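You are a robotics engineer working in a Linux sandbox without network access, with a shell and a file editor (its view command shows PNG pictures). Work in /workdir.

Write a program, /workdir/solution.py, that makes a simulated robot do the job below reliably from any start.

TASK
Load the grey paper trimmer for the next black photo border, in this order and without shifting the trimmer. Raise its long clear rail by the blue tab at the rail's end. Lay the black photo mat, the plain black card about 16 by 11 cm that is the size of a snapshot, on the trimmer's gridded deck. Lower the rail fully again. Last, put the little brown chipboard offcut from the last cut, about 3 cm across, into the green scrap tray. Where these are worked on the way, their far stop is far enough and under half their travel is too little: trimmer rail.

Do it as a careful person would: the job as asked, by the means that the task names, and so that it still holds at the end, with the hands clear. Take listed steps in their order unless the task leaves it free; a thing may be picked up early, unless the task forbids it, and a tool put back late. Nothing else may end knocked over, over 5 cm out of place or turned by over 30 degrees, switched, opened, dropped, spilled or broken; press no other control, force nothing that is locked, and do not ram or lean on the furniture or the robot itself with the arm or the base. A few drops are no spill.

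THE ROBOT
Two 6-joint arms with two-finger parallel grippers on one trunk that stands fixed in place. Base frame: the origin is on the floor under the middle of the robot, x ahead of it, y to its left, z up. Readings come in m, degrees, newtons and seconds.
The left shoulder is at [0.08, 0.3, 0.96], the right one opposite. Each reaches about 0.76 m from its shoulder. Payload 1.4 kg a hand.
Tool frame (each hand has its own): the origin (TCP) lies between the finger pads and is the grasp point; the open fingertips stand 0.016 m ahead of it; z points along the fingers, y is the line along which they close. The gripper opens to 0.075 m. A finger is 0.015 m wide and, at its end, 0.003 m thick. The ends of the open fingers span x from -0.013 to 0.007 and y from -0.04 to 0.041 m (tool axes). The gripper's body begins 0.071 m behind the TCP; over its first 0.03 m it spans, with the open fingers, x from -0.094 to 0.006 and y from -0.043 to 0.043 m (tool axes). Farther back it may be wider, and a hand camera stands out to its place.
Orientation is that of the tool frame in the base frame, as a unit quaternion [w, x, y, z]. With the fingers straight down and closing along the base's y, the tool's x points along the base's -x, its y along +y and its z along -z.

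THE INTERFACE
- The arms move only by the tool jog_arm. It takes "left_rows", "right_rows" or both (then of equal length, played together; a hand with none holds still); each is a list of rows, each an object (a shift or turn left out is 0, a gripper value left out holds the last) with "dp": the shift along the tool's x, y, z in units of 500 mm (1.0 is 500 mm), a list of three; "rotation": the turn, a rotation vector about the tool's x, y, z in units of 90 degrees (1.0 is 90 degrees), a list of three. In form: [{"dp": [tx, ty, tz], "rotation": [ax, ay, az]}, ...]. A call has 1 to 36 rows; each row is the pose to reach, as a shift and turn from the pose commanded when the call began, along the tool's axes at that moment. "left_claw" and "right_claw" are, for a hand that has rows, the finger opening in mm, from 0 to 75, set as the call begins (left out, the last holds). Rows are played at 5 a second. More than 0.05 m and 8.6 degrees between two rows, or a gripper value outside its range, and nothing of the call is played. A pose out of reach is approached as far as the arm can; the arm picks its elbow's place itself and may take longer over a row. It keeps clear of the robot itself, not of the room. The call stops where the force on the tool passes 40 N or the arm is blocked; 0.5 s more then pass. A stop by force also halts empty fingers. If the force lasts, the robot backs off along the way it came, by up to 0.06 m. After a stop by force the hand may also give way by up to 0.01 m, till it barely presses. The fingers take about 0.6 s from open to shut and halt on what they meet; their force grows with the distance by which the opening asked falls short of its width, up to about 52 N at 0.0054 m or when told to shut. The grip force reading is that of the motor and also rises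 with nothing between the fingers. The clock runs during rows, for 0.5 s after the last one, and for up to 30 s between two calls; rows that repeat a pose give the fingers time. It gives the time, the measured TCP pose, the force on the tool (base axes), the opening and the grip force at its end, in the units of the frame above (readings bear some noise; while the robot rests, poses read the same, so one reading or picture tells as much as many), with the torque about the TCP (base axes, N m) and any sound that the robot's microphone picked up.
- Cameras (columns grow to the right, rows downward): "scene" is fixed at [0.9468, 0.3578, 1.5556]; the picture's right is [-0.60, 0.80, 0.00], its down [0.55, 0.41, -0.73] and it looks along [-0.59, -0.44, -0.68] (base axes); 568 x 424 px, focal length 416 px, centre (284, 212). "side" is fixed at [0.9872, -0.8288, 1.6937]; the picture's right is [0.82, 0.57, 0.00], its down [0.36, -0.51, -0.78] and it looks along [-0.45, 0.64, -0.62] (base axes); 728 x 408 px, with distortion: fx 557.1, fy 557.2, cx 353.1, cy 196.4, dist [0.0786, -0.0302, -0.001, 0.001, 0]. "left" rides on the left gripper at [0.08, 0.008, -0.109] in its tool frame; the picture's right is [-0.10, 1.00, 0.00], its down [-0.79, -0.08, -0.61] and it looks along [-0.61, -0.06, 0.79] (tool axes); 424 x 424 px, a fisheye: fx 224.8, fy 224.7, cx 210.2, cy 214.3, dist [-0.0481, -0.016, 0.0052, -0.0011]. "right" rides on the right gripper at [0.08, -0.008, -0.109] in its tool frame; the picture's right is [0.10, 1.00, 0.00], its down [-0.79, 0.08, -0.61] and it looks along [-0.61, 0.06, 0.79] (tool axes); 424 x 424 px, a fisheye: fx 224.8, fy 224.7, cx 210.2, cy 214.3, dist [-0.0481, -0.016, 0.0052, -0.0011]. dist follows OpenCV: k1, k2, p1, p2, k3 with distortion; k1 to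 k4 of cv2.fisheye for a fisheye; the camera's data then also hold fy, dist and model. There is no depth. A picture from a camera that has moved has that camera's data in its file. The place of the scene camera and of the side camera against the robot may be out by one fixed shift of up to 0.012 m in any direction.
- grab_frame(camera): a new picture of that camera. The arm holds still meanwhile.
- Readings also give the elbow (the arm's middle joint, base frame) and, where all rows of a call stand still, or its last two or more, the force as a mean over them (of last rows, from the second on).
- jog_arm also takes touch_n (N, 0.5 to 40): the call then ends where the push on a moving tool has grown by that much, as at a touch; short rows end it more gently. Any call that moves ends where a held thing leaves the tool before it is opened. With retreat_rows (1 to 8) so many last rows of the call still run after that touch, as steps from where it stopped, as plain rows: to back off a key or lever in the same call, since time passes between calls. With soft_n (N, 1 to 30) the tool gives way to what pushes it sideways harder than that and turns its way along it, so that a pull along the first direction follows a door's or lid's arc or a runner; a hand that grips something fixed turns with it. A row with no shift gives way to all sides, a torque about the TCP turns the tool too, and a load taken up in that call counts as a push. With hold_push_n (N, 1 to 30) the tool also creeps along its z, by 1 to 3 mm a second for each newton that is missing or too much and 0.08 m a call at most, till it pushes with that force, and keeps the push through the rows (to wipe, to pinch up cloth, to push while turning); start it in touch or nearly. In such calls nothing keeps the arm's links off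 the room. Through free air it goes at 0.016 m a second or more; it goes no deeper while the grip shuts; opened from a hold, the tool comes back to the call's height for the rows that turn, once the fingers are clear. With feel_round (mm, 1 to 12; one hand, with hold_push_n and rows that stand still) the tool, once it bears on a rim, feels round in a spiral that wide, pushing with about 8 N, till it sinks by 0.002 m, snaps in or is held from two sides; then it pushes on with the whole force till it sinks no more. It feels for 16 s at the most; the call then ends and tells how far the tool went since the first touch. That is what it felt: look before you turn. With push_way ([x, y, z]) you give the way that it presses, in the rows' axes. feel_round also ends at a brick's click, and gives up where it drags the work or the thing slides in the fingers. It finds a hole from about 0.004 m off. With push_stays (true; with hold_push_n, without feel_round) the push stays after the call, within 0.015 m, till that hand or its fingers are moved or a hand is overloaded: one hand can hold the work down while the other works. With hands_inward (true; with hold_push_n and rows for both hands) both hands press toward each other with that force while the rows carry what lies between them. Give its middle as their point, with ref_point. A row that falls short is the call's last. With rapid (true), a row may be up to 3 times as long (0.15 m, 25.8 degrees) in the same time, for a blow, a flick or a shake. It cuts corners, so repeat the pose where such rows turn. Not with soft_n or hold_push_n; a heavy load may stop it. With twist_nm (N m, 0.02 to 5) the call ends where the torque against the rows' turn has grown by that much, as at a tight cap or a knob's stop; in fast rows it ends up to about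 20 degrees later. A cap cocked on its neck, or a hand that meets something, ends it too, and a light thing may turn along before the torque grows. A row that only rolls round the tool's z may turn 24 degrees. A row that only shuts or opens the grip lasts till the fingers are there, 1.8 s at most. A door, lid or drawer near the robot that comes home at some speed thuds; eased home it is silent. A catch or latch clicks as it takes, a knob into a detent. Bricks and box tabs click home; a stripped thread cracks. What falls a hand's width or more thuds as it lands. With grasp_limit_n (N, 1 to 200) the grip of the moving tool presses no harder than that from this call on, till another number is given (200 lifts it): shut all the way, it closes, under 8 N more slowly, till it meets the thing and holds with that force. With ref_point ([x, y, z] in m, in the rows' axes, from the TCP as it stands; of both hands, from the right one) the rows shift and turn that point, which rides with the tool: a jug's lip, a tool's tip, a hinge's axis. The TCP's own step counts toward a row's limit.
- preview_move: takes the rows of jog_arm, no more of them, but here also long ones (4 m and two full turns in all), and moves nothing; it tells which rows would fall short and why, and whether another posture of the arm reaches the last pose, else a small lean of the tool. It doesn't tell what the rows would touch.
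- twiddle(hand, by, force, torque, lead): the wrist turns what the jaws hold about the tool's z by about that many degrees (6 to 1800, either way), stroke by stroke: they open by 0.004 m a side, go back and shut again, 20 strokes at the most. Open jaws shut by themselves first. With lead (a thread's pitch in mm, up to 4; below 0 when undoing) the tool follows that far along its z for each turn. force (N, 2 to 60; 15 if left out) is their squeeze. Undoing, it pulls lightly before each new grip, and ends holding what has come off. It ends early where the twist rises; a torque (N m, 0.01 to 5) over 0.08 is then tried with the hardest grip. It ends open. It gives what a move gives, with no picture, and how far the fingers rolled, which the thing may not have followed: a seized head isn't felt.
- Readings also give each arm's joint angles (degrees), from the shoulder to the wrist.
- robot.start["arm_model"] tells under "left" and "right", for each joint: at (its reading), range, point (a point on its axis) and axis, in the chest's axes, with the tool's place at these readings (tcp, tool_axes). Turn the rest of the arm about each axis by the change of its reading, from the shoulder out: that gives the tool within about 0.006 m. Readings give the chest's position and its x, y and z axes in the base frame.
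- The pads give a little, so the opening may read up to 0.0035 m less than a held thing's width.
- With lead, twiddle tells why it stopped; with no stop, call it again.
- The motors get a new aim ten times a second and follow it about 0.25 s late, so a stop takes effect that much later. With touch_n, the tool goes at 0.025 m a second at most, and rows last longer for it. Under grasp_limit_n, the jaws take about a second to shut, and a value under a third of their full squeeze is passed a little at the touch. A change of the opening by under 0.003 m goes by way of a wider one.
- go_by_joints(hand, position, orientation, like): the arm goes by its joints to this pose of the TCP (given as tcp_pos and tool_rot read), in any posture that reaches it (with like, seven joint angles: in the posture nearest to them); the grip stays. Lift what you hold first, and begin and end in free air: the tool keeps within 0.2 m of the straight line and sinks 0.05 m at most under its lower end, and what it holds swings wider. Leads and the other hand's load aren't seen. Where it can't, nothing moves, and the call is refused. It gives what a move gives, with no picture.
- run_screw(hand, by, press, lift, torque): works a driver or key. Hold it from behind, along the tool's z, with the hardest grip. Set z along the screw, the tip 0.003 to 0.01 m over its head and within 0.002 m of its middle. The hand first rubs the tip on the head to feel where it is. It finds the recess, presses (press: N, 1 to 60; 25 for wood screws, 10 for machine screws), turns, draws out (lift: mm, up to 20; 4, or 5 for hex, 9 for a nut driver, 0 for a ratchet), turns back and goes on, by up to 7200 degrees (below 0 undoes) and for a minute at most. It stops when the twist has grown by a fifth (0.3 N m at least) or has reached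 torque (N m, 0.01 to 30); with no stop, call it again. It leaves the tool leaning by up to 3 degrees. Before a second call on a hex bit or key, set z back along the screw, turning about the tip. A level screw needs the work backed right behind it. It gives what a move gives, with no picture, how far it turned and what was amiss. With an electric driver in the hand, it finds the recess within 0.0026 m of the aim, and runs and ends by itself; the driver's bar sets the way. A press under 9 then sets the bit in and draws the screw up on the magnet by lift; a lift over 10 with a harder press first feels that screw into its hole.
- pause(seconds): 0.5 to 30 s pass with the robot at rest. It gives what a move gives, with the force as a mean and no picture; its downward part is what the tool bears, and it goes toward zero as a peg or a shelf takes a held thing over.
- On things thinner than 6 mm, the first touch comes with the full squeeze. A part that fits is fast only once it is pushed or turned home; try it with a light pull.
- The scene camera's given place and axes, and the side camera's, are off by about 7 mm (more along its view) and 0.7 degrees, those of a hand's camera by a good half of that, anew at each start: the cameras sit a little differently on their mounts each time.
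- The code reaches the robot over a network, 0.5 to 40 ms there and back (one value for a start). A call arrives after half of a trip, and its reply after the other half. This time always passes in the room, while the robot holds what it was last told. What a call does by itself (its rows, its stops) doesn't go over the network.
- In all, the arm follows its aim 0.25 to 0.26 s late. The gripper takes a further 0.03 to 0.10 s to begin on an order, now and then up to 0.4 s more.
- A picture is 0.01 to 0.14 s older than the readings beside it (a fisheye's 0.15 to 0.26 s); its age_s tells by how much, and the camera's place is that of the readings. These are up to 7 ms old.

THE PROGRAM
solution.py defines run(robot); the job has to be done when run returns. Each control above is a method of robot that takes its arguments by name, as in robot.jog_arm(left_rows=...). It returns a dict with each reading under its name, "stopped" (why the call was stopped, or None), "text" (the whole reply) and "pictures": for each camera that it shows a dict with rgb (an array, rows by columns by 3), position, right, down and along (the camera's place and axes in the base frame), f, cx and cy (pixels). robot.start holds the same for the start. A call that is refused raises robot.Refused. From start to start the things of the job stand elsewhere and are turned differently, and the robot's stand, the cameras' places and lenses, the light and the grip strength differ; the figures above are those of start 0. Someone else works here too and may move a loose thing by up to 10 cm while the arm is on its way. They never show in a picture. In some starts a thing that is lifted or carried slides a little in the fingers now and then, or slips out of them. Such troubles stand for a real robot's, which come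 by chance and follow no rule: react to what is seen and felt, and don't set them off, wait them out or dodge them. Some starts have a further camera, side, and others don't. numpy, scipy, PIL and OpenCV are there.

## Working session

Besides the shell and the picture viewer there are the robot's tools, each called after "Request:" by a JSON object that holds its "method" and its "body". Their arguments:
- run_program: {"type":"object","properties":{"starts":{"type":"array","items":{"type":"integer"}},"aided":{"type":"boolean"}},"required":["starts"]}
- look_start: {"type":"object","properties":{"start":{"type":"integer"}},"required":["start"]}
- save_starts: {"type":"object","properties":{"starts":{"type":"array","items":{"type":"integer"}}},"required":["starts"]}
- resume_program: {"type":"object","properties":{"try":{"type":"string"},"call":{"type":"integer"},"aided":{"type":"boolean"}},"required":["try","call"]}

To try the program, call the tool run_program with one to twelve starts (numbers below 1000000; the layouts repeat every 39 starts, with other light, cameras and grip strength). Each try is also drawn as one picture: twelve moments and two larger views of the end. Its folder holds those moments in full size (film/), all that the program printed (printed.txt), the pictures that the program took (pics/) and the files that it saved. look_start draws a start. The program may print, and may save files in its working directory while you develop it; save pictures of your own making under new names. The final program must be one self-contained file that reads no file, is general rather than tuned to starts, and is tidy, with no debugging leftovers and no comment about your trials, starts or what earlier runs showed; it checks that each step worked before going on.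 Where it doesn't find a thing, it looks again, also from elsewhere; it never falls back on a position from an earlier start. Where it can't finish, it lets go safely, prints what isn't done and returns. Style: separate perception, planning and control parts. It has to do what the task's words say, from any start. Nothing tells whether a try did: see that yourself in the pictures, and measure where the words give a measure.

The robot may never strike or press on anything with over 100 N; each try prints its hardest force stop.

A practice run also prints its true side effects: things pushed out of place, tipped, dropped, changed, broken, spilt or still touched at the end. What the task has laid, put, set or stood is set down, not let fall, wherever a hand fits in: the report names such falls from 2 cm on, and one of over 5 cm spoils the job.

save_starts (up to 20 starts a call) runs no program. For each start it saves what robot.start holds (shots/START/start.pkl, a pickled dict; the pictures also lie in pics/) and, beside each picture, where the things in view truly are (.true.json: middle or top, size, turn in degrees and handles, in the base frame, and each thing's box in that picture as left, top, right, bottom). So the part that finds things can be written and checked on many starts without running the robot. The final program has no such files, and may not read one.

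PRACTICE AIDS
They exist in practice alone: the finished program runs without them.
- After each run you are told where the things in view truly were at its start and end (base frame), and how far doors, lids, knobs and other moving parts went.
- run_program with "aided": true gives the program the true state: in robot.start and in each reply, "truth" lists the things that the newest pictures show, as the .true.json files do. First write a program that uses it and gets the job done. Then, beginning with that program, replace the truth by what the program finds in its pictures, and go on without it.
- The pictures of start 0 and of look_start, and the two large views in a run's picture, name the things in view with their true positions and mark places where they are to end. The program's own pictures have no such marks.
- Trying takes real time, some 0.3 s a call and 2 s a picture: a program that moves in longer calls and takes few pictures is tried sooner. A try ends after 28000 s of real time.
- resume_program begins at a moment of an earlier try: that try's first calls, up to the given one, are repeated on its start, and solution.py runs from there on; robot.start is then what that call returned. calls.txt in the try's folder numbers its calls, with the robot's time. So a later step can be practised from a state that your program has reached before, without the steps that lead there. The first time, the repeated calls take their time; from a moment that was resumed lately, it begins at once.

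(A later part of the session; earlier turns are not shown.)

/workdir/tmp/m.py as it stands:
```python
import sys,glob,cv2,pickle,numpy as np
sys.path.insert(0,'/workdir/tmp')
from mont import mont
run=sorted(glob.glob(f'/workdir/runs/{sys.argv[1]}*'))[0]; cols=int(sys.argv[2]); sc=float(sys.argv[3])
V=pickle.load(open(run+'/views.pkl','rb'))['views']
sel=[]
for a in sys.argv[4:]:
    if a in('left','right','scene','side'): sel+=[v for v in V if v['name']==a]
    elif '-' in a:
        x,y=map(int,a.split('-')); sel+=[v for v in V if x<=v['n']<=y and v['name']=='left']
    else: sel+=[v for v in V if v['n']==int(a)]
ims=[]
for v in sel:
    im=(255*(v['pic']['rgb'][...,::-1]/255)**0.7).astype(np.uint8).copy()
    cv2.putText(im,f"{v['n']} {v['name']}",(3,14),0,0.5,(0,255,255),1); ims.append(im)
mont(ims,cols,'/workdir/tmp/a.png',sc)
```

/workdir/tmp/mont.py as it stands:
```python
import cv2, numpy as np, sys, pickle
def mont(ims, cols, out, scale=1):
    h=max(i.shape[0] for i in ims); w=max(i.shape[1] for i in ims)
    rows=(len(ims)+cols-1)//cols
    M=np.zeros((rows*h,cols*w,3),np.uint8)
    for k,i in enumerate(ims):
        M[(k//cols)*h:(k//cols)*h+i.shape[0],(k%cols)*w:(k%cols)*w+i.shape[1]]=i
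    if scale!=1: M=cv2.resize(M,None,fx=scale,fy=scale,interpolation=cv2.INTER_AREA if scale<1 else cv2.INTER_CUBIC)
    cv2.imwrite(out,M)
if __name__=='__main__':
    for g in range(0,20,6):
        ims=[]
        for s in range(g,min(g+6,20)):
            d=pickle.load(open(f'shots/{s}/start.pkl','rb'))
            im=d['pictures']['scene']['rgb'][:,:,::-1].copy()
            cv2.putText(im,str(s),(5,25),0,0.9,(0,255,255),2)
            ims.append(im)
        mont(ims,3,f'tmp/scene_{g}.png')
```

```bash
cd /workdir && cat src/c_planning.py
```

```text
# ======================================================================================
# Planning
# ======================================================================================

TOLERANCE = 0.0015
HOVER = 0.048 * UP
OVERHANG, CARRY_HEIGHT = 0.037, 0.016
TAB_OPENING, RELEASE_OPENING = 0.028, 0.036
UPRIGHT = 45 * DEG


class Goal(namedtuple("Goal", "point R opening spot firmness margin",
                      defaults=(FINGERTIP, (20, 20, 20), 0.008))):
    """The tool's `spot` is to be at `point`. Each of its axes is drawn towards that of R
    with its own firmness, and all but the fingers' ends keep `margin` from everything."""

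    def shifted(self, shift):
        return self._replace(point=self.point + shift)

    def amended(self, shift):
        """The goal to aim at where the arm is known to miss by the opposite of this shift."""
        return self._replace(point=self.point + shift, margin=self.margin - np.linalg.norm(shift))

    def towards(self, other, share):
        swing = turn(share * turn_vector(other.R @ self.R.T))
        return other._replace(point=self.point + share * (other.point - self.point),
                              spot=self.spot + share * (other.spot - self.spot), R=swing @ self.R)


class Posture(namedtuple("Posture", "q cost miss")):
    """Joints for a goal, how far they turn the tool from it, and how far they miss it."""

    @property
    def feasible(self):
        return self.miss < TOLERANCE


def shares(steps):
    """The ends of equal parts of a way, of which there are a few more than `steps`."""
    return np.linspace(0, 1, int(steps) + 2)[1:]


def box(pose, xs, ys, zs):
    return pose @ Pose(np.mean([xs, ys, zs], axis=1)), np.ptp([xs, ys, zs], axis=1) / 2


def box_distances(points, centres, axes, halves):
    beyond = np.abs((points - centres) @ axes) - halves
    return np.linalg.norm(beyond.clip(0), axis=-1) + beyond.max(-1).clip(None, 0)


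Hull = namedtuple("Hull", "tool centres centres_as_read radii")


def arm_hull(world, side, q, opening):
    """Spheres round the arm from the fingers' ends, which come first, to the elbow."""
    tool, tool_as_read, joints = world.corrected(side, q)
    half = opening / 2
    paired = [[0.002, half + 0.002, 0.014, 0.003], [-0.006, half + 0.005, -0.02, 0.012],
              [-0.024, half + 0.006, -0.021, 0.008], [-0.043, half + 0.009, -0.04, 0.011],
              [-0.063, half + 0.012, -0.054, 0.014], [-0.081, half + 0.013, -0.061, 0.017],
              *([x, half + 0.027, -0.06, 0.005] for x in (0.002, -0.02, -0.042)),
              *([x, 0.032, -0.082, 0.013] for x in (-0.005, -0.044, -0.083))]
    middle = [[0.088, world.mounts[side].p[1], -0.12, 0.019], [0.04, 0, -0.12, 0.012],
              [-0.07, 0, -0.095, 0.025], [-0.043, 0, -0.12, 0.037], [-0.043, 0, -0.165, 0.037]]
    hand = np.array([[x, sign * y, z, r] for x, y, z, r in paired for sign in (1, -1)] + middle)
    wrist_motor = 1.8 * joints[4] - 0.8 * tool_as_read(hand[-1, :3])
    links = np.vstack([wrist_motor, np.linspace(joints[3], joints[2], 5)])
    return Hull(tool, *(np.vstack([pose(hand[:, :3]), links]) for pose in (tool, tool_as_read)),
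                np.r_[hand[:, 3], 0.038, 0.048, np.full(4, 0.043)])


class Planner:
    """Postures and paths for one arm, among the things as they are known now."""

    # How far the joints keep from their limits, and the elbow from being straight.
    LOW_MARGIN, HIGH_MARGIN = np.radians([[4, 4, 24, 3, 10, 3], [4, 4, 6, 3, 10, 3]])
    BENT_ELBOW = 45 * DEG
    STRICTNESS = 2000
    # Among the gaps from obstacles to spheres: those from the things to the fingers' ends.
    WORKING_GAPS = np.s_[3:, :4]

    def __init__(self, world, side, other):
        self.world, self.side, self.kinematics = world, side, world.kinematics[side]
        self.low = self.kinematics.low + self.LOW_MARGIN
        self.high = self.kinematics.high - self.HIGH_MARGIN
        self.other_arm = arm_hull(world, other.side, other.q, other.opening)
        poses, halves = zip(*self.obstacles())
        self.boxes = (np.array([[pose.p] for pose in poses]), np.array([pose.R for pose in poses]),
                      np.array(halves)[:, None])

    def obstacles(self):
        world = self.world
        yield box(Pose(np.zeros(3)), *zip(BEAM_LOW + 0.004, BEAM_HIGH - 0.004))
        for kinematics in world.kinematics.values():
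            yield box(Pose(kinematics.points[0]), (-0.05, 0.05), (-0.05, 0.05), (-0.06, 0.08))
        if "edge" in world.slots:
            yield box(world.pose("edge"), (-2, 2), (0, 2), (-0.2, 0))
        else:
            yield box(Pose(world.table_z * UP), (-2, 2), (-2, 2), (-0.2, 0))
        if "trimmer" in world.slots:
            trimmer = world.pose("trimmer")
            yield box(trimmer, BASE_X, BASE_Y, (-DECK_HEIGHT, 0))
            yield box(trimmer, BASE_X, (0.13, BASE_Y[1]), (0, 0.015))
            if world.rail_angle is not None:
                yield box(rail_pose(trimmer, world.rail_angle), RAIL_X, (TAB_Y[0], HINGE[1]), TAB_Z)
        if world.tray:
            for side, wall in itertools.product((-1, 1), (0, 1)):
                extent = spans(TRAY_SIZE)
                extent[wall] = side * (TRAY_SIZE[wall] / 2 - np.array([0, 0.003]))
                yield box(world.tray, *extent, (0, TRAY_HEIGHT))

    def tool(self, q):
        return self.world.corrected(self.side, q)[0]

    def gaps(self, q, opening, in_air=False):
        """The tool's pose and the free distance round each sphere of the arm. Unless the
        hand is to be in the air, the fingers' ends only have to avoid the robot itself."""
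        hull, other = arm_hull(self.world, self.side, q, opening), self.other_arm
        to_boxes = box_distances(hull.centres, *self.boxes)
        if not in_air:
            to_boxes[self.WORKING_GAPS] = np.inf
        to_arm = (np.linalg.norm(hull.centres - other.centres[:, None], axis=-1)
                  - other.radii[:, None] - 0.03)
        # The robot itself stops where its readings put the arm against its body.
        to_body = box_distances(hull.centres_as_read, *(part[0] for part in self.boxes)) - 0.002
        return hull.tool, np.min([to_boxes.min(0), to_arm.min(0), to_body], axis=0) - hull.radii

    def azimuth(self, point):
        x, y, _ = point - self.kinematics.points[0]
        return np.arctan2(y, x)

    def leaning(self, point, lean, roll=0.0):
        """The tool pointing down at a point, leaning away from the shoulder and rolled."""
        bearing = self.azimuth(point)
        pointing = np.sin(lean) * heading(bearing) - np.cos(lean) * UP
        return tool_axes(pointing, heading(bearing + np.pi / 2)) @ turn(roll * UP)

    def solve(self, goal, seed, tether=0.2):
        """The posture that meets the goal best while it is drawn towards `seed`."""
        def faults(q):
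            tool, gaps = self.gaps(q, goal.opening)
            musts = np.r_[tool(goal.spot) - goal.point, (goal.margin - gaps).clip(0)]
            wishes = ((tool.R - goal.R) * goal.firmness).ravel()
            comforts = np.r_[tether * (q - seed), 5 * max(self.BENT_ELBOW - q[2], 0)]
            return self.STRICTNESS * musts, wishes, comforts

        q = least_squares(lambda q: np.concatenate(faults(q)),
                          np.clip(seed, self.low + 1e-4, self.high - 1e-4),
                          bounds=(self.low, self.high), xtol=1e-4, ftol=1e-4, max_nfev=60).x
        musts, wishes, _ = faults(q)
        return Posture(q, wishes @ wishes, np.abs(musts).max() / self.STRICTNESS)

    def posture(self, goal):
        """The best posture for the goal, whatever the arm's present one."""
        pose, seeds = Pose(goal.point - goal.R @ goal.spot, goal.R), []
        swivel = self.kinematics.axes[0, 2] * self.azimuth(pose([0, 0, -0.17]))
        for wrist in (0.9, -0.3):
            guess = np.array([swivel, 0.6, 1.5, wrist, np.pi / 2, 0])
            seeds.append(self.kinematics.inverse(pose, guess, self.low, self.high))
        return self.solve(goal, min(seeds, key=lambda seed: seed[1])[0])

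    def along(self, goals, seed, step=0.02, tolerance=TOLERANCE):
        """Postures along straight lines through the goals, or None where that cannot be done."""
        line = goals[:1]
        for start, end in zip(goals, goals[1:]):
            size = max(np.linalg.norm(end.point - start.point),
                       0.12 * np.linalg.norm(turn_vector(end.R @ start.R.T)))
            line += [start.towards(end, share) for share in shares(size / step)]
        postures = [self.solve(line[0], seed)]
        for start, end in zip(line, line[1:]):
            if postures[-1].miss > tolerance:
                return None
            q = postures[-1].q
            reached = self.solve(end, q)
            # Near the wrist's singularity the joints go far, and would stray from the line.
            postures += [self.solve(start.towards(end, share), q + share * (reached.q - q), 3)
                         for share in shares(np.abs(reached.q - q).max() / (14 * step))[:-1]]
            postures.append(reached)
        return postures if max(posture.miss for posture in postures) < tolerance else None

    def transit(self, start, end, opening):
        """Waypoints in joint space from one posture to another through free air."""
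        def room(q):
            return self.gaps(q, opening, in_air=True)[1]

        needed = np.minimum(np.minimum(room(start), room(end)) - 0.003, 0.035)

        def clear(a, b):
            steps = np.linspace(a, b, int(np.abs(b - a).max() / 0.04) + 2)
            return all((room(q) > needed).all() for q in steps[::-1])

        rng = np.random.default_rng(0)
        for spread in np.linspace(0, 0.8, 400):
            via = np.clip((start + end) / 2 + spread * rng.normal(size=6), self.low, self.high)
            if clear(start, via) and clear(end, via):
                return [via, end]
        return None


def look_goal(planner, point, distance, lean, roll):
    """The hand camera looking past the fingers at a point."""
    spot = planner.world.mounts[planner.side](distance * unit([0, -0.25, 1]))
    return Goal(point, planner.leaning(point, lean, roll), WIDE_OPEN, spot, (5, 5, 5), 0.04)


def rail_goal(trimmer, angle, finger):
    """The tab between the fingers, which come from the deck's side, and against the lower
    finger (-1) or the upper (1). There is so much play that they cannot drag the trimmer."""
    rail = rail_pose(trimmer, angle)
    dip = np.interp(angle, [3 * DEG, 40 * DEG], [27 * DEG, 8 * DEG])
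    inward = np.interp(angle, [4 * DEG, 12 * DEG], [0.007, 0.01])
    point = rail([TAB_X[0], TAB_Y[0] + inward, np.interp(finger, [-1, 1], TAB_Z)])
    return Goal(point, rail.R @ tool_axes([np.cos(dip), 0.12, -np.sin(dip)], UP), TAB_OPENING,
                FINGERTIP + [0, finger * TAB_OPENING / 2, -0.015], (2, 5, 2), 0.006)


def plan_swing(trimmer, start, end):
    """Goals for turning the rail between two angles: the way in, the swing, the way out."""
    def finger(angle):
        # Near upright the rail has to be pulled down; lower, it sinks by its own weight.
        return -1 if end > start else np.interp(angle, [45 * DEG, 85 * DEG], [-1, 1])

    def way_out(angle):
        loose = rail_goal(trimmer, angle - 1.2 * DEG, finger(angle))
        if angle > UPRIGHT:
            return [loose, loose.shifted(-0.075 * trimmer.R[:, 0])]
        rail = rail_pose(trimmer, angle)
        beside = loose.shifted(-0.03 * rail.R[:, 1])
        return [loose, beside, beside.shifted(0.06 * rail.R[:, 2])]

    angles = start + (end - start) * shares(abs(end - start) / (3 * DEG))
    return way_out(start)[::-1], [rail_goal(trimmer, a, finger(a)) for a in angles], way_out(end)


def sideways(bearing, dip, flip):
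    """The tool pointing along a bearing and a little down, one finger over the other."""
    return tool_axes(np.cos(dip) * heading(bearing) - np.sin(dip) * UP, flip * UP)


Slide = namedtuple("Slide", "cost q goals target")


def plan_slide(planner, route, on_deck):
    """How the shut fingers can slide the mat's middle through the points of a route, or None."""
    mat, trimmer, edge = (planner.world.pose(name) for name in ("mat", "trimmer", "edge"))
    spots = itertools.product((0, 0.03, -0.03, 0.06, -0.06), (0, 0.038, -0.038), [0])
    best = None
    for spot, roll in itertools.product(sorted(spots, key=np.linalg.norm), (0, 1, -1)):
        if best and np.linalg.norm(spot) > best.cost:
            break
        points = np.array(route) + mat.R @ spot
        local = trimmer.local(points) * [1, 1, 0]
        if on_deck:
            points, room = trimmer(local), -outside(local, DECK_X, DECK_Y) - 0.003
        else:
            points[:, 2], room = edge.p[2], outside(local, BASE_X, BASE_Y) - 0.03
        if room.min() < 0 or edge.local(points)[:, 1].min() < 0.012:
            continue
        first = Goal(points[0], planner.leaning(points[0], 0, roll), 0, FINGERTIP, (1, 1, 3), 0.015)
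        posture = planner.posture(first)
        R = planner.tool(posture.q).R
        goals = [first._replace(point=point, R=R, firmness=(6, 6, 6)) for point in points]
        if path := planner.along([goals[0].shifted(HOVER), *goals], posture.q, 0.05):
            cost = np.linalg.norm(spot) + 0.004 * (posture.cost + path[-1].cost)
            if not best or cost < best.cost:
                best = Slide(cost, path[0].q, goals, Pose(route[-1], mat.R))
    return best


def plan_slide_on_deck(planner):
    """A slide that brings all of the mat onto the deck if some of it lies there. Or None."""
    mat, trimmer = planner.world.pose("mat"), planner.world.pose("trimmer")
    middle = trimmer([0, trimmer.local(mat.p)[1].clip(-0.04, 0.02), 0])
    return plan_slide(planner, [mat.p, middle], on_deck=True)


def route_is_clear(world, route):
    """Whether the sliding mat keeps away from the other things, once it is under way."""
    others = [world.pose("trimmer")(outline(rectangle(BASE_X, BASE_Y), [DARKER] * 4).points)]
    if world.tray:
        others.append(world.tray(outline(centred_rectangle(TRAY_SIZE), [DARKER] * 4).points))
    if world.offcut:
        others.append(world.offcut(np.c_[OFFCUT_OUTLINE, np.zeros(4)]))
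    middles = np.vstack([np.linspace(start, end, 15) for start, end in zip(route, route[1:])])
    seen_from_mat = (np.vstack(others) - middles[:, None]) @ world.pose("mat").R
    gaps = outside(seen_from_mat, *spans(MAT_SIZE)).min(1)
    return gaps.min() > min(gaps[0] - 0.002, 0.006)


def plan_slide_to_edge(planner):
    """A slide past the other things to where the mat overhangs the table and can be pinched."""
    mat, trimmer, edge = (planner.world.pose(name) for name in ("mat", "trimmer", "edge"))
    (x, y, _), trimmer_x = edge.local(mat.p), edge.local(trimmer.p)[0]
    away = np.sign(x - trimmer_x)
    wide_x = x + away * 0.04
    end_y = overhang(edge, Pose(edge([x, 0, 0]), mat.R), x) - OVERHANG
    for end_x in trimmer_x + away * np.array([0.21, 0.23, 0.25, 0.28]):
        detours = ([], [(x, end_y)], [(end_x, y)], [(wide_x, y), (wide_x, end_y)])
        routes = [edge([(*point, 0) for point in [(x, y), *vias, (end_x, end_y)]])
                  for vias in detours]
        routes = [route for route in routes if route_is_clear(planner.world, route)]
        if routes and plan_pinch(planner, Pose(routes[0][-1], mat.R)):
            for route in routes:
                if slide := plan_slide(planner, route, on_deck=False):
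                    return slide
    return None


def overhang(edge, mat, along):
    """How far the mat stands out over the table's edge at a place along that edge."""
    depths = np.arange(0, 0.12, 0.0005)
    points = mat.local(edge([[along, -depth, 0] for depth in depths]))
    return depths[outside(points, *spans(MAT_SIZE)) < 0].max(initial=0)


def wedge_goals(R, pivot, width, bite):
    """The stages in which the fingers shut on the mat's overhang. It stays wedged between the
    lower finger and the upper one's tip, and tilts up about its far side to lie along them."""
    flip, incline = np.sign(R[2, 1]), np.arccos(abs(R[2, 1]))
    inward, goals = unit(flip * R[:, 1] * [1, 1, 0]), []
    widest = bite * np.sin(incline)
    for gap in np.linspace(widest, 0, int(widest / LEAST_CLAW_STEP) + 1):
        slope = incline - np.arcsin(gap / bite)
        tilt = max(slope - 12 * DEG, slope / 6) + DEG
        goals.append(Goal(pivot + (width - bite) * (np.sin(tilt) * UP - np.cos(tilt) * inward), R,
                          gap + 0.001, FINGERTIP + [0, flip * gap / 2, 0], (30, 30, 30), 0.01))
    return goals[:-1] + [goals[-1]._replace(opening=0)]


Pinch = namedtuple("Pinch", "q way_in stages held")


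def plan_pinch(planner, mat):
    """How to take the overhanging mat, with the fingers as level as the room allows. Or None."""
    def awkwardness(choice):
        incline, slant, offset, flip = choice
        may_slide_off = incline > 45 * DEG
        return incline + 0.5 * abs(slant) + 200 * offset ** 2 - 0.5 * flip + 1.5 * may_slide_off

    choices = itertools.product(np.radians([12, 24, 34, 43, 52]), np.radians([0, 10, -20, 20]),
                                (0, 0.017, 0.033, 0.047, -0.033), (1, -1))
    pinches = (try_pinch(planner, mat, *choice) for choice in sorted(choices, key=awkwardness))
    return next(filter(None, pinches), None)


def try_pinch(planner, mat, incline, slant, offset, flip):
    """The pinch at `offset` along the table's edge from the mat's middle, if it can be done."""
    edge = planner.world.pose("edge")
    place = edge.local(mat.p)[0] + offset
    far = edge.local(mat(centred_rectangle(MAT_SIZE)))[:, 1].max()
    free = overhang(edge, mat, place)
    bite = min(0.03, (free - 0.007) / np.cos(incline) ** 2, free + 0.003)
    if bite < 0.019 / np.sqrt(np.cos(incline)):
        return None
    flat = sideways(edge.yaw + np.pi / 2 + slant, 0, flip)
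    R = turn(-incline * edge.R[:, 0]) @ flat
    stages = wedge_goals(R, edge([place, far, 0]), far + free, bite)
    around = stages[0]._replace(opening=stages[0].opening + 0.03)
    before = around.shifted(-(bite * np.cos(incline) + 0.012) * R[:, 2])
    above = before.shifted(HOVER)._replace(firmness=(8, 4, 4))
    postures = [planner.posture(before)]
    for goal in (before, around, stages[0], stages[-1]):
        postures.append(planner.solve(goal, postures[-1].q))
        if not postures[-1].feasible or postures[-1].cost > 9:
            return None
    rising = planner.along([before, above], postures[0].q)
    rim = FINGERTIP - [0, 0, bite * (1 + np.cos(incline)) / 2]
    held = Pose(edge([place, -free, 0]) - flat @ rim, flat).inverse() @ mat
    if rising and plan_carry(planner, postures[-1].q, held):
        return Pinch(rising[-1].q, [above, before, around], stages, held)
    return None


def release_goals(tip, bearing, flip):
    """Goals that let the mat's near side down at a point of the deck. The opened fingers
    tip up until it slides off the lower one, on which it would otherwise stay."""
    lower_tip = FINGERTIP - [0, flip * RELEASE_OPENING / 2, 0]
    opened, tipped = (Goal(tip + 0.007 * UP, sideways(bearing, dip * DEG, flip), RELEASE_OPENING,
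                           lower_tip, firmness, 0.003)
                      for dip, firmness in ((30, (18, 6, 6)), (72, (4, 12, 2))))
    back = tipped.shifted(0.004 * UP - 0.015 * heading(bearing))
    return [opened, tipped, back, back.shifted(HOVER)._replace(firmness=(2, 5, 2))]


def far_side(held):
    """The middle of the held mat's far side, in the tool frame."""
    return np.r_[held.p[:2], held(centred_rectangle(MAT_SIZE))[:, 2].max()]


Carry = namedtuple("Carry", "path over release target")


def plan_carry(planner, q, held):
    """How to carry the mat, whose pose in the tool frame is `held`, low over the table
    and to let it down square on the deck. Or None."""
    tool, trimmer = planner.tool(q), planner.world.pose("trimmer")
    flip = np.sign(tool.R[2, 1])
    bearing = tool.yaw - flip * np.pi / 2
    skew = (Pose(np.zeros(3), sideways(0, 0, flip)) @ held).yaw
    foot = far_side(held)

    def carried(point, bearing):
        return Goal(np.r_[point[:2], trimmer.p[2] + CARRY_HEIGHT],
                    sideways(bearing, 13 * DEG, flip), 0, foot, (15, 3, 3), 0.01)

    def effort(choice):
        swing, nearer, leeway = choice
        return abs(swing) + 20 * nearer + 2 * leeway

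    raised = carried(tool(foot), bearing)
    now = raised._replace(point=tool(foot), R=tool.R)
    swings = wrapped(trimmer.yaw - skew - bearing, np.pi / 2) + np.arange(-2, 3) * np.pi / 2
    for swing, nearer, leeway in sorted(itertools.product(swings, (0, 0.07), (1, 3)), key=effort):
        end, flat = bearing + swing, sideways(bearing + swing, 0, flip)
        target = Pose(trimmer([0, -nearer, 0]), turn((end + skew) * UP))
        # The mat goes a little farther as it slides off the finger.
        laid = Pose(target.p - flat @ held.p - 0.014 * heading(end), flat)
        release = release_goals(laid(FINGERTIP) - 0.009 * heading(end), end, flip)
        if any(planner.posture(goal).cost > 8 * leeway for goal in release[:2]):
            continue
        over = carried(laid(foot), end)
        midway = carried((raised.point + over.point) / 2, bearing + swing / 2)
        path = planner.along([now, raised, midway, over], q)
        lowering = path and planner.along([over, release[0]], path[-1].q)
        if (lowering and lowering[-1].cost < 4 * leeway
                and max(posture.cost for posture in path) < 20 + 5 * leeway
                and planner.along(release, lowering[-1].q, 0.04)):
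            dip = np.arcsin(-planner.tool(lowering[-1].q).R[2, 2])
            touching = release[0].shifted(0.08 * max(dip - 30 * DEG, 0) * UP)
            return Carry([posture.q for posture in path], over, [touching, *release], target)
    return None


Pick = namedtuple("Pick", "cost q goal")


def plan_pick(planner):
    """The best way to set both fingertips on the table, one on each side of the offcut."""
    offcut, picks = planner.world.offcut, []
    choices = itertools.product(OFFCUT_GRIPS, (0, np.pi), (0, -0.25, 0.25))
    for (normal, width), flip, slant in choices:
        R = tool_axes(-UP, heading(offcut.yaw + normal + flip + slant))
        goal = Goal(offcut.p, R, width + 0.013 + 0.012 * abs(slant), FINGERTIP, (0, 120, 2), 0.01)
        posture = planner.posture(goal)
        above = planner.solve(goal.shifted(HOVER), posture.q)
        if posture.feasible and above.feasible and posture.cost < 6:
            nearly_down = planner.solve(goal.shifted(0.012 * UP), posture.q)
            room = planner.gaps(nearly_down.q, goal.opening, in_air=True)[1].min()
            cost = posture.cost + 80 * width + 4 * abs(slant) + 600 * max(0.008 - room, 0)
            picks.append(Pick(cost, above.q, goal))
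    return min(picks, key=lambda pick: pick.cost, default=None)


def plan_drop(planner, q):
    """Goals that take the held offcut over the tray's wall and down to its floor. Or None."""
    tray, tool = planner.world.tray, planner.tool(q)
    here = Goal(tool(FINGERTIP), tool.R, 0.025, FINGERTIP, (1, 3, 3), 0.008)
    nearer = -heading(planner.azimuth(tray.p)) @ tray.R * np.r_[TRAY_SIZE / 2 - 0.03, 0]
    for shift in (0, 0.5, 1, -0.5, -1):
        floor = tray(shift * nearer + (TRAY_FLOOR + 0.006) * UP)
        swing = turn((planner.azimuth(floor) - planner.azimuth(here.point)) * UP)
        down = here._replace(point=floor, R=swing @ tool.R)
        goals = [here, down.shifted(HOVER - (floor - tray.p) * UP), down]
        if planner.along(goals, q, 0.04):
            return goals
    return None
```

```bash
cd /workdir && cat src/a_geometry.py src/d_control.py; cat build.sh dev/harness.py; cat tmp/ed.py tmp/lg.sh tmp/replay.py
```

```text
"""Load the paper trimmer: raise its rail, lay the photo mat on the deck, lower the
rail, and put the chipboard offcut into the scrap tray.

The left arm does the work and the right one is parked out of its way.

Geometry    poses, the shapes of the robot and of the things, the arm's kinematics
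Perception  finds the things, and fits them and the arm's own errors to the pictures
Planning    chooses postures and paths that are in reach and keep clear
Control     moves the soft arm accurately
Job         the steps of the task, each with its check
"""
import contextlib
import copy
import itertools
from collections import namedtuple

import cv2
import numpy as np
from scipy.optimize import least_squares
from scipy.spatial.transform import Rotation

# ======================================================================================
# Geometry (metres and radians)
# ======================================================================================

DEG = np.pi / 180
UP = np.array([0.0, 0.0, 1.0])
SIDES = ("left", "right")

# The robot. FINGERTIP lies midway between the fingers' ends, in the tool frame.
FINGERTIP = np.array([0.002, 0.0008, 0.0165])
WIDE_OPEN, LEAST_CLAW_STEP = 0.075, 0.004
PARKED = np.radians([-50, -10, 85, 70, 90, 0])
BEAM_LOW, BEAM_HIGH = np.array([-0.08, -0.435, 0.79]), np.array([0.162, 0.435, 0.865])

# The trimmer's frame: origin on the middle of the deck, y along the rail to its hinge.
DECK_X, DECK_Y, DECK_HEIGHT = (-0.101, 0.101), (-0.1664, 0.1585), 0.0123
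BASE_X, BASE_Y = (-0.116, 0.107), (-0.177, 0.186)
LABEL_X, LABEL_Y = (-0.0653, 0.0057), (-0.1625, -0.1522)
INCH_LINES_Y = -0.147 + 0.0254 * np.arange(12)
TAB_X, TAB_Y, TAB_Z = (0.0473, 0.0757), (-0.1946, -0.1712), (0.002, 0.0077)
RAIL_X = (0.025, 0.095)
HINGE = np.array([0.0, 0.179, 0.0056])
RAIL_TRAVEL = 100 * DEG

# The loose things.
MAT_SIZE, MAT_BOW = np.array([0.16, 0.11]), 0.003
TRAY_SIZE, TRAY_HEIGHT, TRAY_FLOOR = np.array([0.13, 0.09]), 0.03, 0.004
OFFCUT_OUTLINE = np.array([[-13.0, -7.1], [9.7, -6.2], [13.0, 7.1], [-9.7, 6.2]]) / 1000
OFFCUT_GRIPS = ((92 * DEG, 0.0135), (-14 * DEG, 0.022))
OFFCUT_SIZE, OFFCUT_THICKNESS = np.array([0.023, 0.0135]), 0.0015


class Setback(Exception):
    """A move or a search did not succeed."""


def unit(vector):
    vector = np.asarray(vector, float)
    return vector / np.linalg.norm(vector, axis=-1, keepdims=True).clip(1e-12)


def cross(a, b):
    first, second = [1, 2, 0], [2, 0, 1]
    return a[..., first] * b[..., second] - a[..., second] * b[..., first]


def turn(rotation_vector):
    return cv2.Rodrigues(np.asarray(rotation_vector, float))[0]


def turn_vector(matrix):
    return Rotation.from_matrix(matrix).as_rotvec()


def heading(angle):
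    return np.array([np.cos(angle), np.sin(angle), 0.0])


def tool_axes(pointing, closing):
    """The tool's orientation with z along `pointing` and y as near `closing` as can be."""
    z = unit(pointing)
    y = unit(closing - z * (closing @ z))
    return np.column_stack([cross(y, z), y, z])


def rectangle(xs, ys, z=0.0):
    return np.array([[xs[0], ys[0], z], [xs[1], ys[0], z], [xs[1], ys[1], z], [xs[0], ys[1], z]])


def centred_rectangle(size, z=0.0):
    return rectangle(*spans(size), z)


def outside(points, xs, ys):
    """How far points lie outside a rectangle, seen from above; below zero inside it."""
    x, y = np.moveaxis(points, -1, 0)[:2]
    return np.max([xs[0] - x, x - xs[1], ys[0] - y, y - ys[1]], axis=0)


def spans(size):
    return np.outer(size, [-0.5, 0.5])


def wrapped(angle, period=2 * np.pi):
    return (angle + period / 2) % period - period / 2


class Pose:
    """A rigid frame. Called on points of that frame, it gives them in its parent frame."""

    def __init__(self, p, R=np.eye(3)):
        self.p, self.R = np.array(p, float), np.array(R, float)

    def __call__(self, points):
        return np.asarray(points, float) @ self.R.T + self.p

    def __matmul__(self, other):
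        return Pose(self(other.p), self.R @ other.R)

    def local(self, points):
        return (np.asarray(points, float) - self.p) @ self.R

    def inverse(self):
        return Pose(-self.p @ self.R, self.R.T)

    def shifted(self, shift):
        return Pose(self.p + shift, self.R)

    def nudged(self, twist):
        return Pose(self.p + twist[:3], turn(twist[3:]) @ self.R)

    def twist_to(self, other):
        return np.r_[other.p - self.p, turn_vector(other.R @ self.R.T)]

    @property
    def yaw(self):
        return np.arctan2(self.R[1, 0], self.R[0, 0])

    @staticmethod
    def flat(x, y, yaw, z=0.0):
        return Pose([x, y, z], turn(yaw * UP))


def read_pose(reading, side):
    w, x, y, z = reading[side + "_tool_rot"]
    return Pose(reading[side + "_tcp_pos"], Rotation.from_quat([x, y, z, w]).as_matrix())


def rail_pose(trimmer, angle):
    """The frame that rides with the rail; with the rail shut it is the trimmer's own."""
    swing = turn([-angle, 0, 0])
    return trimmer @ Pose(HINGE - swing @ HINGE, swing)


class Kinematics:
    """One arm as its readings have it."""

    MOVING = [0, 1, 3, 4, 5, 6]
    CARRIED_MASSES = np.triu(np.ones((6, 5)), -1) * [1.2, 0.9, 0.45, 0.4, 0.5]

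    def __init__(self, start, side):
        model, chest = start["arm_model"][side], np.array(start["chest position"])
        self.home = np.radians(model["at"])[self.MOVING]
        self.low, self.high = np.radians(model["range"])[self.MOVING].T
        self.points = np.array(model["point"])[self.MOVING] + chest
        self.axes = unit(np.array(model["axis"])[self.MOVING])
        self.tool = Pose(np.array(model["tcp"]) + chest, read_pose(start, side).R)

    def chain(self, q):
        """The tool's pose, a point on each joint's axis, and the Jacobian at the TCP."""
        link, points, axes = Pose(np.zeros(3)), np.empty((6, 3)), np.empty((6, 3))
        for i, (point, axis) in enumerate(zip(self.points, self.axes)):
            points[i], axes[i] = link(point), link.R @ axis
            R = turn(axis * (q[i] - self.home[i]))
            link = link @ Pose(point - R @ point, R)
        tool = link @ self.tool
        return tool, points, np.vstack([cross(axes, tool.p - points).T, axes.T])

    def weight_torques(self, tool, points, jacobian):
        centres = np.array([(points[1] + points[2]) / 2, (points[2] + points[3]) / 2,
                            points[4], points[5], tool([-0.043, 0, -0.1])])
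        levers = self.CARRIED_MASSES @ centres - self.CARRIED_MASSES.sum(1)[:, None] * points
        return 9.8 * (levers[:, 0] * jacobian[4] - levers[:, 1] * jacobian[3])

    def forward(self, q):
        return self.chain(q)[0]

    def inverse(self, pose, q, low, high):
        """Joints near q for the pose, and by how much they miss it."""
        weights = np.array([1, 1, 1, 0.2, 0.2, 0.2])
        for _ in range(40):
            tool, _, jacobian = self.chain(q)
            miss, J = weights * tool.twist_to(pose), weights[:, None] * jacobian
            if np.linalg.norm(miss) < 2e-5:
                break
            step = J.T @ np.linalg.solve(J @ J.T + 5e-5 * np.eye(6), miss)
            q = np.clip(q + step * min(1, 0.4 / np.abs(step).max()), low, high)
        return q, np.linalg.norm(miss)




# ======================================================================================
# Control
# ======================================================================================

class Arm:
    """Drives one arm along paths in joint space, making up for the joints' friction."""

    STIFFNESS = np.array([80, 80, 80, 10, 10, 10])
    FRICTION = np.array([0.28, 0.35, 0.25, 0.03, 0.045, 0.05])
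    SIGNS_OF_SHORTFALL = ("commanded pose is now", "out of reach")

    def __init__(self, robot, side, kinematics):
        self.robot, self.side, self.kinematics = robot, side, kinematics
        self.note(robot.start)
        self.aim = self.command = self.q
        self.commanded_pose, self.commanded_opening = read_pose(robot.start, side), WIDE_OPEN
        self.in_step = True  # whether the robot's own command is known exactly

    def note(self, reading):
        q = np.radians(reading[self.side + "_joint angles"])[Kinematics.MOVING]
        tool, _, jacobian = self.kinematics.chain(q)
        J, miss = jacobian[:3], reading[self.side + "_tcp_pos"] - tool.p
        self.q = q + J.T @ np.linalg.solve(J @ J.T + 0.02 * np.eye(3), miss)
        self.opening = reading[self.side + "_grip_width"]
        self.squeeze = reading[self.side + "_grip_force"]

    @property
    def state(self):
        return ArmState(self.side, self.q, np.tanh((self.q - self.command) / 0.002), self.opening)

    def friction_lag(self, q):
        """How far each joint trails its command while it moves."""
        load = np.abs(self.kinematics.weight_torques(*self.kinematics.chain(q)))
        return (self.FRICTION + 0.065 * load) / self.STIFFNESS

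    def swing_to(self, q):
        """Let the robot find its own way to a posture in free air."""
        pose = self.kinematics.forward(q)
        x, y, z, w = Rotation.from_matrix(pose.R).as_quat().tolist()
        reply = self.robot.go_by_joints(hand=self.side, position=pose.p.tolist(),
                                        orientation=[w, x, y, z],
                                        like=np.degrees(np.insert(q, 2, 0)).tolist())
        self.aim, self.in_step = q, True
        return self.conclude(reply, q)

    def conclude(self, reply, command):
        """Take in the reply to a move. Tells whether the move ran to its end."""
        self.note(reply)
        if reply["stopped"] or any(sign in reply["text"] for sign in self.SIGNS_OF_SHORTFALL):
            self.aim = self.command = self.q
            self.commanded_pose, self.in_step = read_pose(reply, self.side), False
            return False
        self.command, self.commanded_pose = command, self.kinematics.forward(command)
        return True

    def play(self, commands, **options):
        for first in range(0, len(commands), 36):
            batch, origin = commands[first:first + 36], self.commanded_pose.inverse()
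            steps = [origin @ self.kinematics.forward(q) for q in batch]
            rows = [{"dp": (step.p / 0.5).tolist(),
                     "rotation": (turn_vector(step.R) / (np.pi / 2)).tolist()} for step in steps]
            reply = self.robot.jog_arm(**{self.side + "_rows": rows}, **options)
            if not self.conclude(reply, batch[-1]):
                return False
        return True

    @property
    def holding(self):
        return self.commanded_opening == 0 and self.opening > 0.00015 and self.squeeze > 2

    def claw(self, opening, force=200):
        """The options of a move that also sets the fingers."""
        self.commanded_opening = opening
        return {self.side + "_claw": float(1000 * min(opening, WIDE_OPEN)), "grasp_limit_n": force}

    def grip(self, opening, force=200):
        if opening != self.commanded_opening:
            self.play([self.command] * 6, **self.claw(opening, force))

    def rest(self):
        self.note(self.robot.pause(seconds=1.0))

    def timed(self, waypoints, speed):
        """The path from the present aim as one posture a row, easing in and out."""
        knots = np.array([self.aim, *waypoints])
        fine = np.vstack([np.linspace(a, b, 8) for a, b in zip(knots, knots[1:])])
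        poses = [self.kinematics.forward(q) for q in fine]
        twists = np.array([a.twist_to(b) for a, b in zip(poses, poses[1:])])
        turns = np.abs(np.diff(fine, axis=0))
        # The straighter the elbow, the more the hand sways when it turns.
        sway = 0.2 * turns[:, 2] / np.sin(fine[1:, 2].clip(20 * DEG, 90 * DEG)) ** 2
        rows = np.max([np.maximum(np.linalg.norm(twists[:, :3], axis=1), sway) / (0.2 * speed),
                       np.linalg.norm(twists[:, 3:], axis=1) / min(1.2 * speed, 5 * DEG),
                       turns.max(1) / (6 * DEG)], axis=0)
        clock = np.r_[0, np.cumsum(rows + 1e-9)]
        pace = np.r_[0.5, np.ones(int(clock[-1])), 0.5, 0.2]
        times = np.cumsum(pace) / pace.sum() * clock[-1]
        return np.column_stack([np.interp(times, clock, column) for column in fine.T])

    def follow(self, waypoints, speed=0.13, press=0.0, **options):
        """Go through the postures, the fingertips pressing down with `press` newtons."""
        lead, commands = self.command - self.aim, []
        for q in self.timed(waypoints, speed):
            lag = self.friction_lag(q)
            lead = (lead.clip(-lag, lag) + 12 * (q - self.aim)).clip(-lag, lag)
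            commands.append(q + lead - press * self.kinematics.chain(q)[2][2] / self.STIFFNESS)
            self.aim = q
        return self.play(commands + commands[-1:], **options)
#!/bin/sh
# usage: build.sh [final] | build.sh [extra files placed before the harness]
cd /workdir
if [ "$1" = final ]; then cat src/[a-e]_*.py > solution.py; else cat src/[a-e]_*.py "$@" dev/harness.py > solution.py; fi
python -m py_compile solution.py && rm -rf __pycache__ && wc -l solution.py


# ---------------------------------------------------------------- dev harness
import pickle as _pk, time as _time, traceback as _tb, sys as _sys, copy as _copy
np.set_printoptions(suppress=True, linewidth=200, precision=1)
_LOG = open("log.txt", "w"); _S = dict(n=0, t=0, truth={}, views=[], worker=None)
def log(*a): print(f"[{_S['n']:3d} {_S['t']:5.0f}]", *a, file=_LOG, flush=True)
def _where():
    f = _sys._getframe(2); names = []
    while f and f.f_code.co_name != "run": names.append(f.f_code.co_name); f = f.f_back
    return ">".join(n for n in names[::-1] if n not in ("play", "go", "_w", "<listcomp>", "follow", "accomplish", "<lambda>", "advance_mat", "mat_lies_on_deck", "offcut_lies_in_tray"))[-40:]
class _Robot:
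    def __init__(s, r): s.r = r; s.start = r.start; s.Refused = r.Refused
    def __getattr__(s, name):
        def _w(**kw):
            out = getattr(s.r, name)(**kw); _S['n'] += 1; _S['t'] = out.get('t', _S['t']); _S['last'] = out
            if name == "grab_frame": _S['pic'] = out['pictures'][kw['camera']]
            if name == "grab_frame" and out.get('truth'):
                for t in out['truth']:
                    if t['name'] in ("trimmer rail", "black photo mat", "chipboard offcut", "trimmer deck", "green scrap tray"):
                        d = {k: t[k] for k in ("centre", "top", "now", "yaw", "top_z", "tilt") if k in t and not (k == "centre" and "now" in t)}
                        if 'own_corners' in t:
                            c = np.array(t['own_corners']); d['yaw'] = round(float(np.degrees(np.arctan2(*(c[1]-c[0])[1::-1])))); d['cz'] = [round((z-0.76)*1000) for z in c[:, 2].tolist()]
                        if _S['truth'].get(t['name']) != d: _S['truth'][t['name']] = d; log("   TRUE", t['name'], d)
            return out
        return _w
_conclude = Arm.conclude
def _c(self, reply, command):
    aim = self.aim; ok = _conclude(self, reply, command); W = _S['worker'].world
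    e = (self.kinematics.forward(self.q)(FINGERTIP) - self.kinematics.forward(aim)(FINGERTIP)) * 1e3
    tip = W.tool(self.state)(FINGERTIP)
    if "trimmer" in W.slots: T = W.pose("trimmer"); T = Pose.flat(*T.p[:2], T.yaw, W.table_z); tip = T.local(tip); e = e @ T.R
    log(_where(), self.side[0], "tip", tip * 1e3, "miss", e, "F", reply[self.side + "_force"], "w", round(self.opening * 1e3, 1), reply[self.side + "_grip_force"], "" if ok else "STOP " + str(reply["stopped"]) + str(np.degrees(self.q)) + " ".join(l for l in reply["text"].split("\n") if not l.startswith(("left_", "right_", "t:", "chest", "truth")))[:600])
    return ok
Arm.conclude = _c
_absorb = World.absorb
def _a(self, view, names):
    b = view.on_hand and "trimmer" in self.slots and self.pose("trimmer").local(self.tool(view.arm)(FINGERTIP))
    r = _absorb(self, view, names)
    log("   absorb", view.name, "".join(n[0] for n in names), "->", "".join(n[0] for n in r), "" if b is False else (self.pose("trimmer").local(self.tool(view.arm)(FINGERTIP)) - b) * 1e3)
    return r
World.absorb = _a
_picture = Worker.picture
def _p(self, camera):
    v = _picture(self, camera); W = self.world
    _S['views'].append(dict(n=_S['n'], where=_where(), name=camera, pic=_S['pic'], arm=v.arm and tuple(v.arm), spheres=v.spheres, truth=dict(_S['truth']),
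        world={k: (("P", x.p, x.R) if isinstance(x, Pose) else _copy.deepcopy(x)) for k, x in vars(W).items() if k not in ("kinematics", "mounts")}))
    return v
Worker.picture = _p
_back = Worker.back_off
def _b(self): log("SETBACK", _sys.exc_info()[1]); _back(self)
Worker.back_off = _b
_init = Worker.__init__
def _i(self, robot): _init(self, robot); _S['worker'] = self
Worker.__init__ = _i
def _fmt(r):
    if isinstance(r, Pose):
        T = _S['worker'].world.pose("trimmer"); return f"P{T.local(r.p)[:2]*1e3} {(r.yaw-T.yaw)/DEG:.0f}"
    if isinstance(r, Goal): return f"G{-np.degrees(np.arcsin(r.R[2,2])):.0f}"
    if isinstance(r, (tuple, list)) and len(r) > 5: return _fmt(r[:1]) + f"..{len(r)}"
    if isinstance(r, (tuple, list)) and len(r) < 6: return "(" + ", ".join(map(_fmt, r)) + ")"
    if isinstance(r, (float, np.floating)): return f"{r:.3f}"
    return str(r)[:40].replace("\n", "")
def _spy(name):
    f = globals()[name]
    def _w(*a, **k):
        t0 = _time.process_time(); r = f(*a, **k); log("  ", name, "=>", _fmt(r), f"{_time.process_time()-t0:.1f}s"); return r
    globals()[name] = _w
for _n in [n for n in list(globals()) if n.startswith(("find_", "measure_", "plan_", "offcut_cand")) and n not in ("plan_swing", "plan_slide", "find_offcut")]: _spy(_n)
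_run = run
def run(robot):
    t0 = _time.process_time()
    try: _run(_Robot(robot))
    except Exception: log(_tb.format_exc()); print(_tb.format_exc()[-600:])
    log("END cpu", round(_time.process_time() - t0))
    _pk.dump(dict(start={k: v for k, v in robot.start.items()}, views=_S['views']), open("views.pkl", "wb"))
def sub(p, a, b, new):
    p='/workdir/src/'+F[p]; s=open(p).read(); i=s.index(a); j=s.index(b,i) if b else len(s)
    open(p,'w').write(s[:i]+new+s[j:])
def rep(p, a, b):
    p='/workdir/src/'+F[p]; s=open(p).read(); assert s.count(a)==1,(a,s.count(a)); open(p,'w').write(s.replace(a,b))
F=dict(a='a_geometry.py',b='b_perception.py',c='c_planning.py',d='d_control.py',e='e_job.py')
#!/bin/sh
# lg.sh RUNDIR from to
awk -v a=$2 -v b=$3 '{n=substr($0,2,3)+0; if ((n>=a && n<=b) || $0 !~ /^\[/) print}' /workdir/runs/$1/log.txt | sed -e 's/  */ /g' -e "s/'//g" -e 's/\[ /[/g' | cut -c1-${4:-150}
import sys,glob,pickle,time; sys.path[:0]=['/workdir/tmp']
exec(''.join(open(f'/workdir/src/{n}.py').read() for n in('a_geometry','b_perception','c_planning')))
np.set_printoptions(suppress=True,linewidth=200,precision=1)
def load(run):
    D=pickle.load(open(sorted(glob.glob(f'/workdir/runs/{run}*'))[0]+'/views.pkl','rb')); return D['start'],D['views']
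def restore(start,v,absorb=True):
    W=World(start)
    for k,x in v['world'].items(): setattr(W,k,Pose(x[1],x[2]) if isinstance(x,tuple) and len(x)==3 and isinstance(x[0],str) else copy.deepcopy(x))
    view=View(v['name'],v['pic'],v['arm'] and ArmState(*v['arm'])); W.place_camera(view); view.spheres=v['spheres']
    if v['arm']:
        view.hide_own_gripper(W.mount(v['name']))
        if absorb: W.absorb(view,("trimmer","mat","edge","fingers"))
    return W,view
```

```bash
cd /workdir && tmp/lg.sh 037_start93 40 62 190; ls runs | tail -20
```

```text
[41 103] measure_rail => 1.745 0.3s
[42 109] locate_mat>look_at>travel l tip [-242.8 25.3 104.1] miss [1.1 -0.8 -0. ] F [0.6, 1.9, 0.0] w 74.9 0.0 
[43 109] absorb left tmef -> tmef [-0. 0.3 0. ]
[43 109] absorb left m -> m [-0. -0. 0.]
[43 109] find_mat => True 0.6s
[43 109] plan_slide_on_deck => None 0.0s
[43 109] plan_pinch => None 0.1s
[43 109] plan_carry => None 13.6s
[43 109] plan_carry => None 31.4s
[43 109] plan_carry => None 12.8s
[43 109] plan_carry => None 25.7s
[43 109] plan_carry => (([0.3 0.4 2.3 1. 2.1 0.5])..18, G13, (G30, G30, G72, G72, G72), P[0. 0.] 0) 1.7s
[43 109] plan_pinch => ([0.5 0.5 2.2 1.2 2. 0.7], (G48, G48, G48), (G48)..6, P[-465.9 -441.8] 180) 102.2s
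[43 109] plan_slide_to_edge => (0.000, [-0.9 0.1 2.4 0.7 1.6 -0. ], (G90, G90), P[-210. -91.3] -2) 103.6s
[44 141] slide_mat>travel l tip [-237.8 29.3 47.9] miss [-0.2 -0.8 -0.2] F [-0.7, 1.6, 1.3] w 74.9 0.1 
[45 141] absorb left tmef -> tmef [-0.2 -0.4 -0.1]
[46 147] slide_mat>grip l tip [-239.3 27. 46. ] miss [-1.5 -2.6 -1.9] F [0.4, 2.0, 0.2] w 0.0 0.0 
[47 150] slide_mat>trace l tip [-238.8 29.5 0.1] miss [-1.5 -0.3 0.1] F [1.0, -0.3, 2.1] w 0.0 0.1 
[48 152] slide_mat>trace l tip [-238.9 29.9 -0.1] miss [-1.4 -0.1 -0. ] F [1.9, 0.0, 4.8] w 0.0 0.0 
[49 152] TRUE black photo mat {centre: [0.18, 0.46, 0.761], top_z: 0.761, yaw: -2, cz: [0, 0, 1, 0]}
[49 152] absorb left tmef -> te [-0. -0.1 -0. ]
[50 152] absorb left tmef -> te [-0. -0.1 -0. ]
[52 152] absorb left m -> [0. 0. 0.]
[52 152] absorb scene m -> m 
[52 152] absorb side m -> 
[52 152] find_mat => True 0.7s
[52 152] SETBACK the mat has been moved
[54 157] _b>back_off l tip [-238.3 29.9 39.2] miss [0.2 0.2 -0.6] F [3.5, 1.2, -2.6] w 0.0 0.0 
[55 159] _b>back_off l tip [-238.3 29.4 69. ] miss [0.2 -0.5 -0.2] F [-0.6, 0.2, -1.9] w 0.0 0.1 
[56 165] locate_mat>look_at>travel l tip [61.3 293.9 79.6] miss [-1.4 -0.8 -0.2] F [-2.3, -4.6, 1.3] w 0.0 0.1 
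[57 168] locate_mat>look_at>grip l tip [62.3 294.7 84.2] miss [-0.3 0.1 4.3] F [-1.6, -4.9, 1.3] w 74.9 0.1 
[58 168] TRUE black photo mat {centre: [0.18, 0.46, 0.762], top_z: 0.764, yaw: -2, cz: [0, 0, 0, 0]}
[58 168] absorb left tmef -> tmf [0.4 -0.2 -1.3]
[58 168] find_mat => False 0.7s
[60 168] absorb left m -> [0. 0. 0.]
[60 168] absorb scene m -> m 
[60 168] absorb side m -> m 
[60 168] find_mat => True 1.0s
[61 177] locate_mat>look_at>travel l tip [-243.7 26.1 104.2] miss [0.1 -0.7 -0. ] F [1.8, 4.0, -0.9] w 74.9 0.1 
[62 177] absorb left tmef -> tmef [-0.1 0.1 0. ]
[62 177] absorb left m -> m [-0. -0. 0.]
[62 177] find_mat => True 0.7s
[62 177] plan_slide_on_deck => None 0.0s
[62 177] plan_pinch => None 0.0s
[62 177] plan_carry => (([0.8 1.2 1.9 1.4 2.2 -1.8])..24, G13, (G30, G30, G72, G72, G72), P[-0. -70.] 180) 17.2s
[62 177] plan_pinch => ([0.9 0.9 2. 1.5 2.2 -1.8], (G12, G12, G12), (G12, G12), P[-453.4 -441. ] 0) 26.0s
[62 177] plan_slide_to_edge => (0.000, [-0.9 0.1 2.4 0.7 1.6 -0. ], (G90, G90), P[-210. -91.2] -2) 27.5s
032_start54
032_start8
033_start1
034_start1
035_start1
036_start105
036_start106
036_start81
036_start82
036_start84
036_start85
036_start87
036_start88
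037_start46
037_start52
037_start55
037_start60
037_start71
037_start85
037_start93
```

```bash
cd /workdir/tmp && python m.py 037_start93 2 1.0 45 49 && ls -la a.png
```

```text
-rw-r--r-- 1 agent agent 563798 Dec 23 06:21 a.png
```

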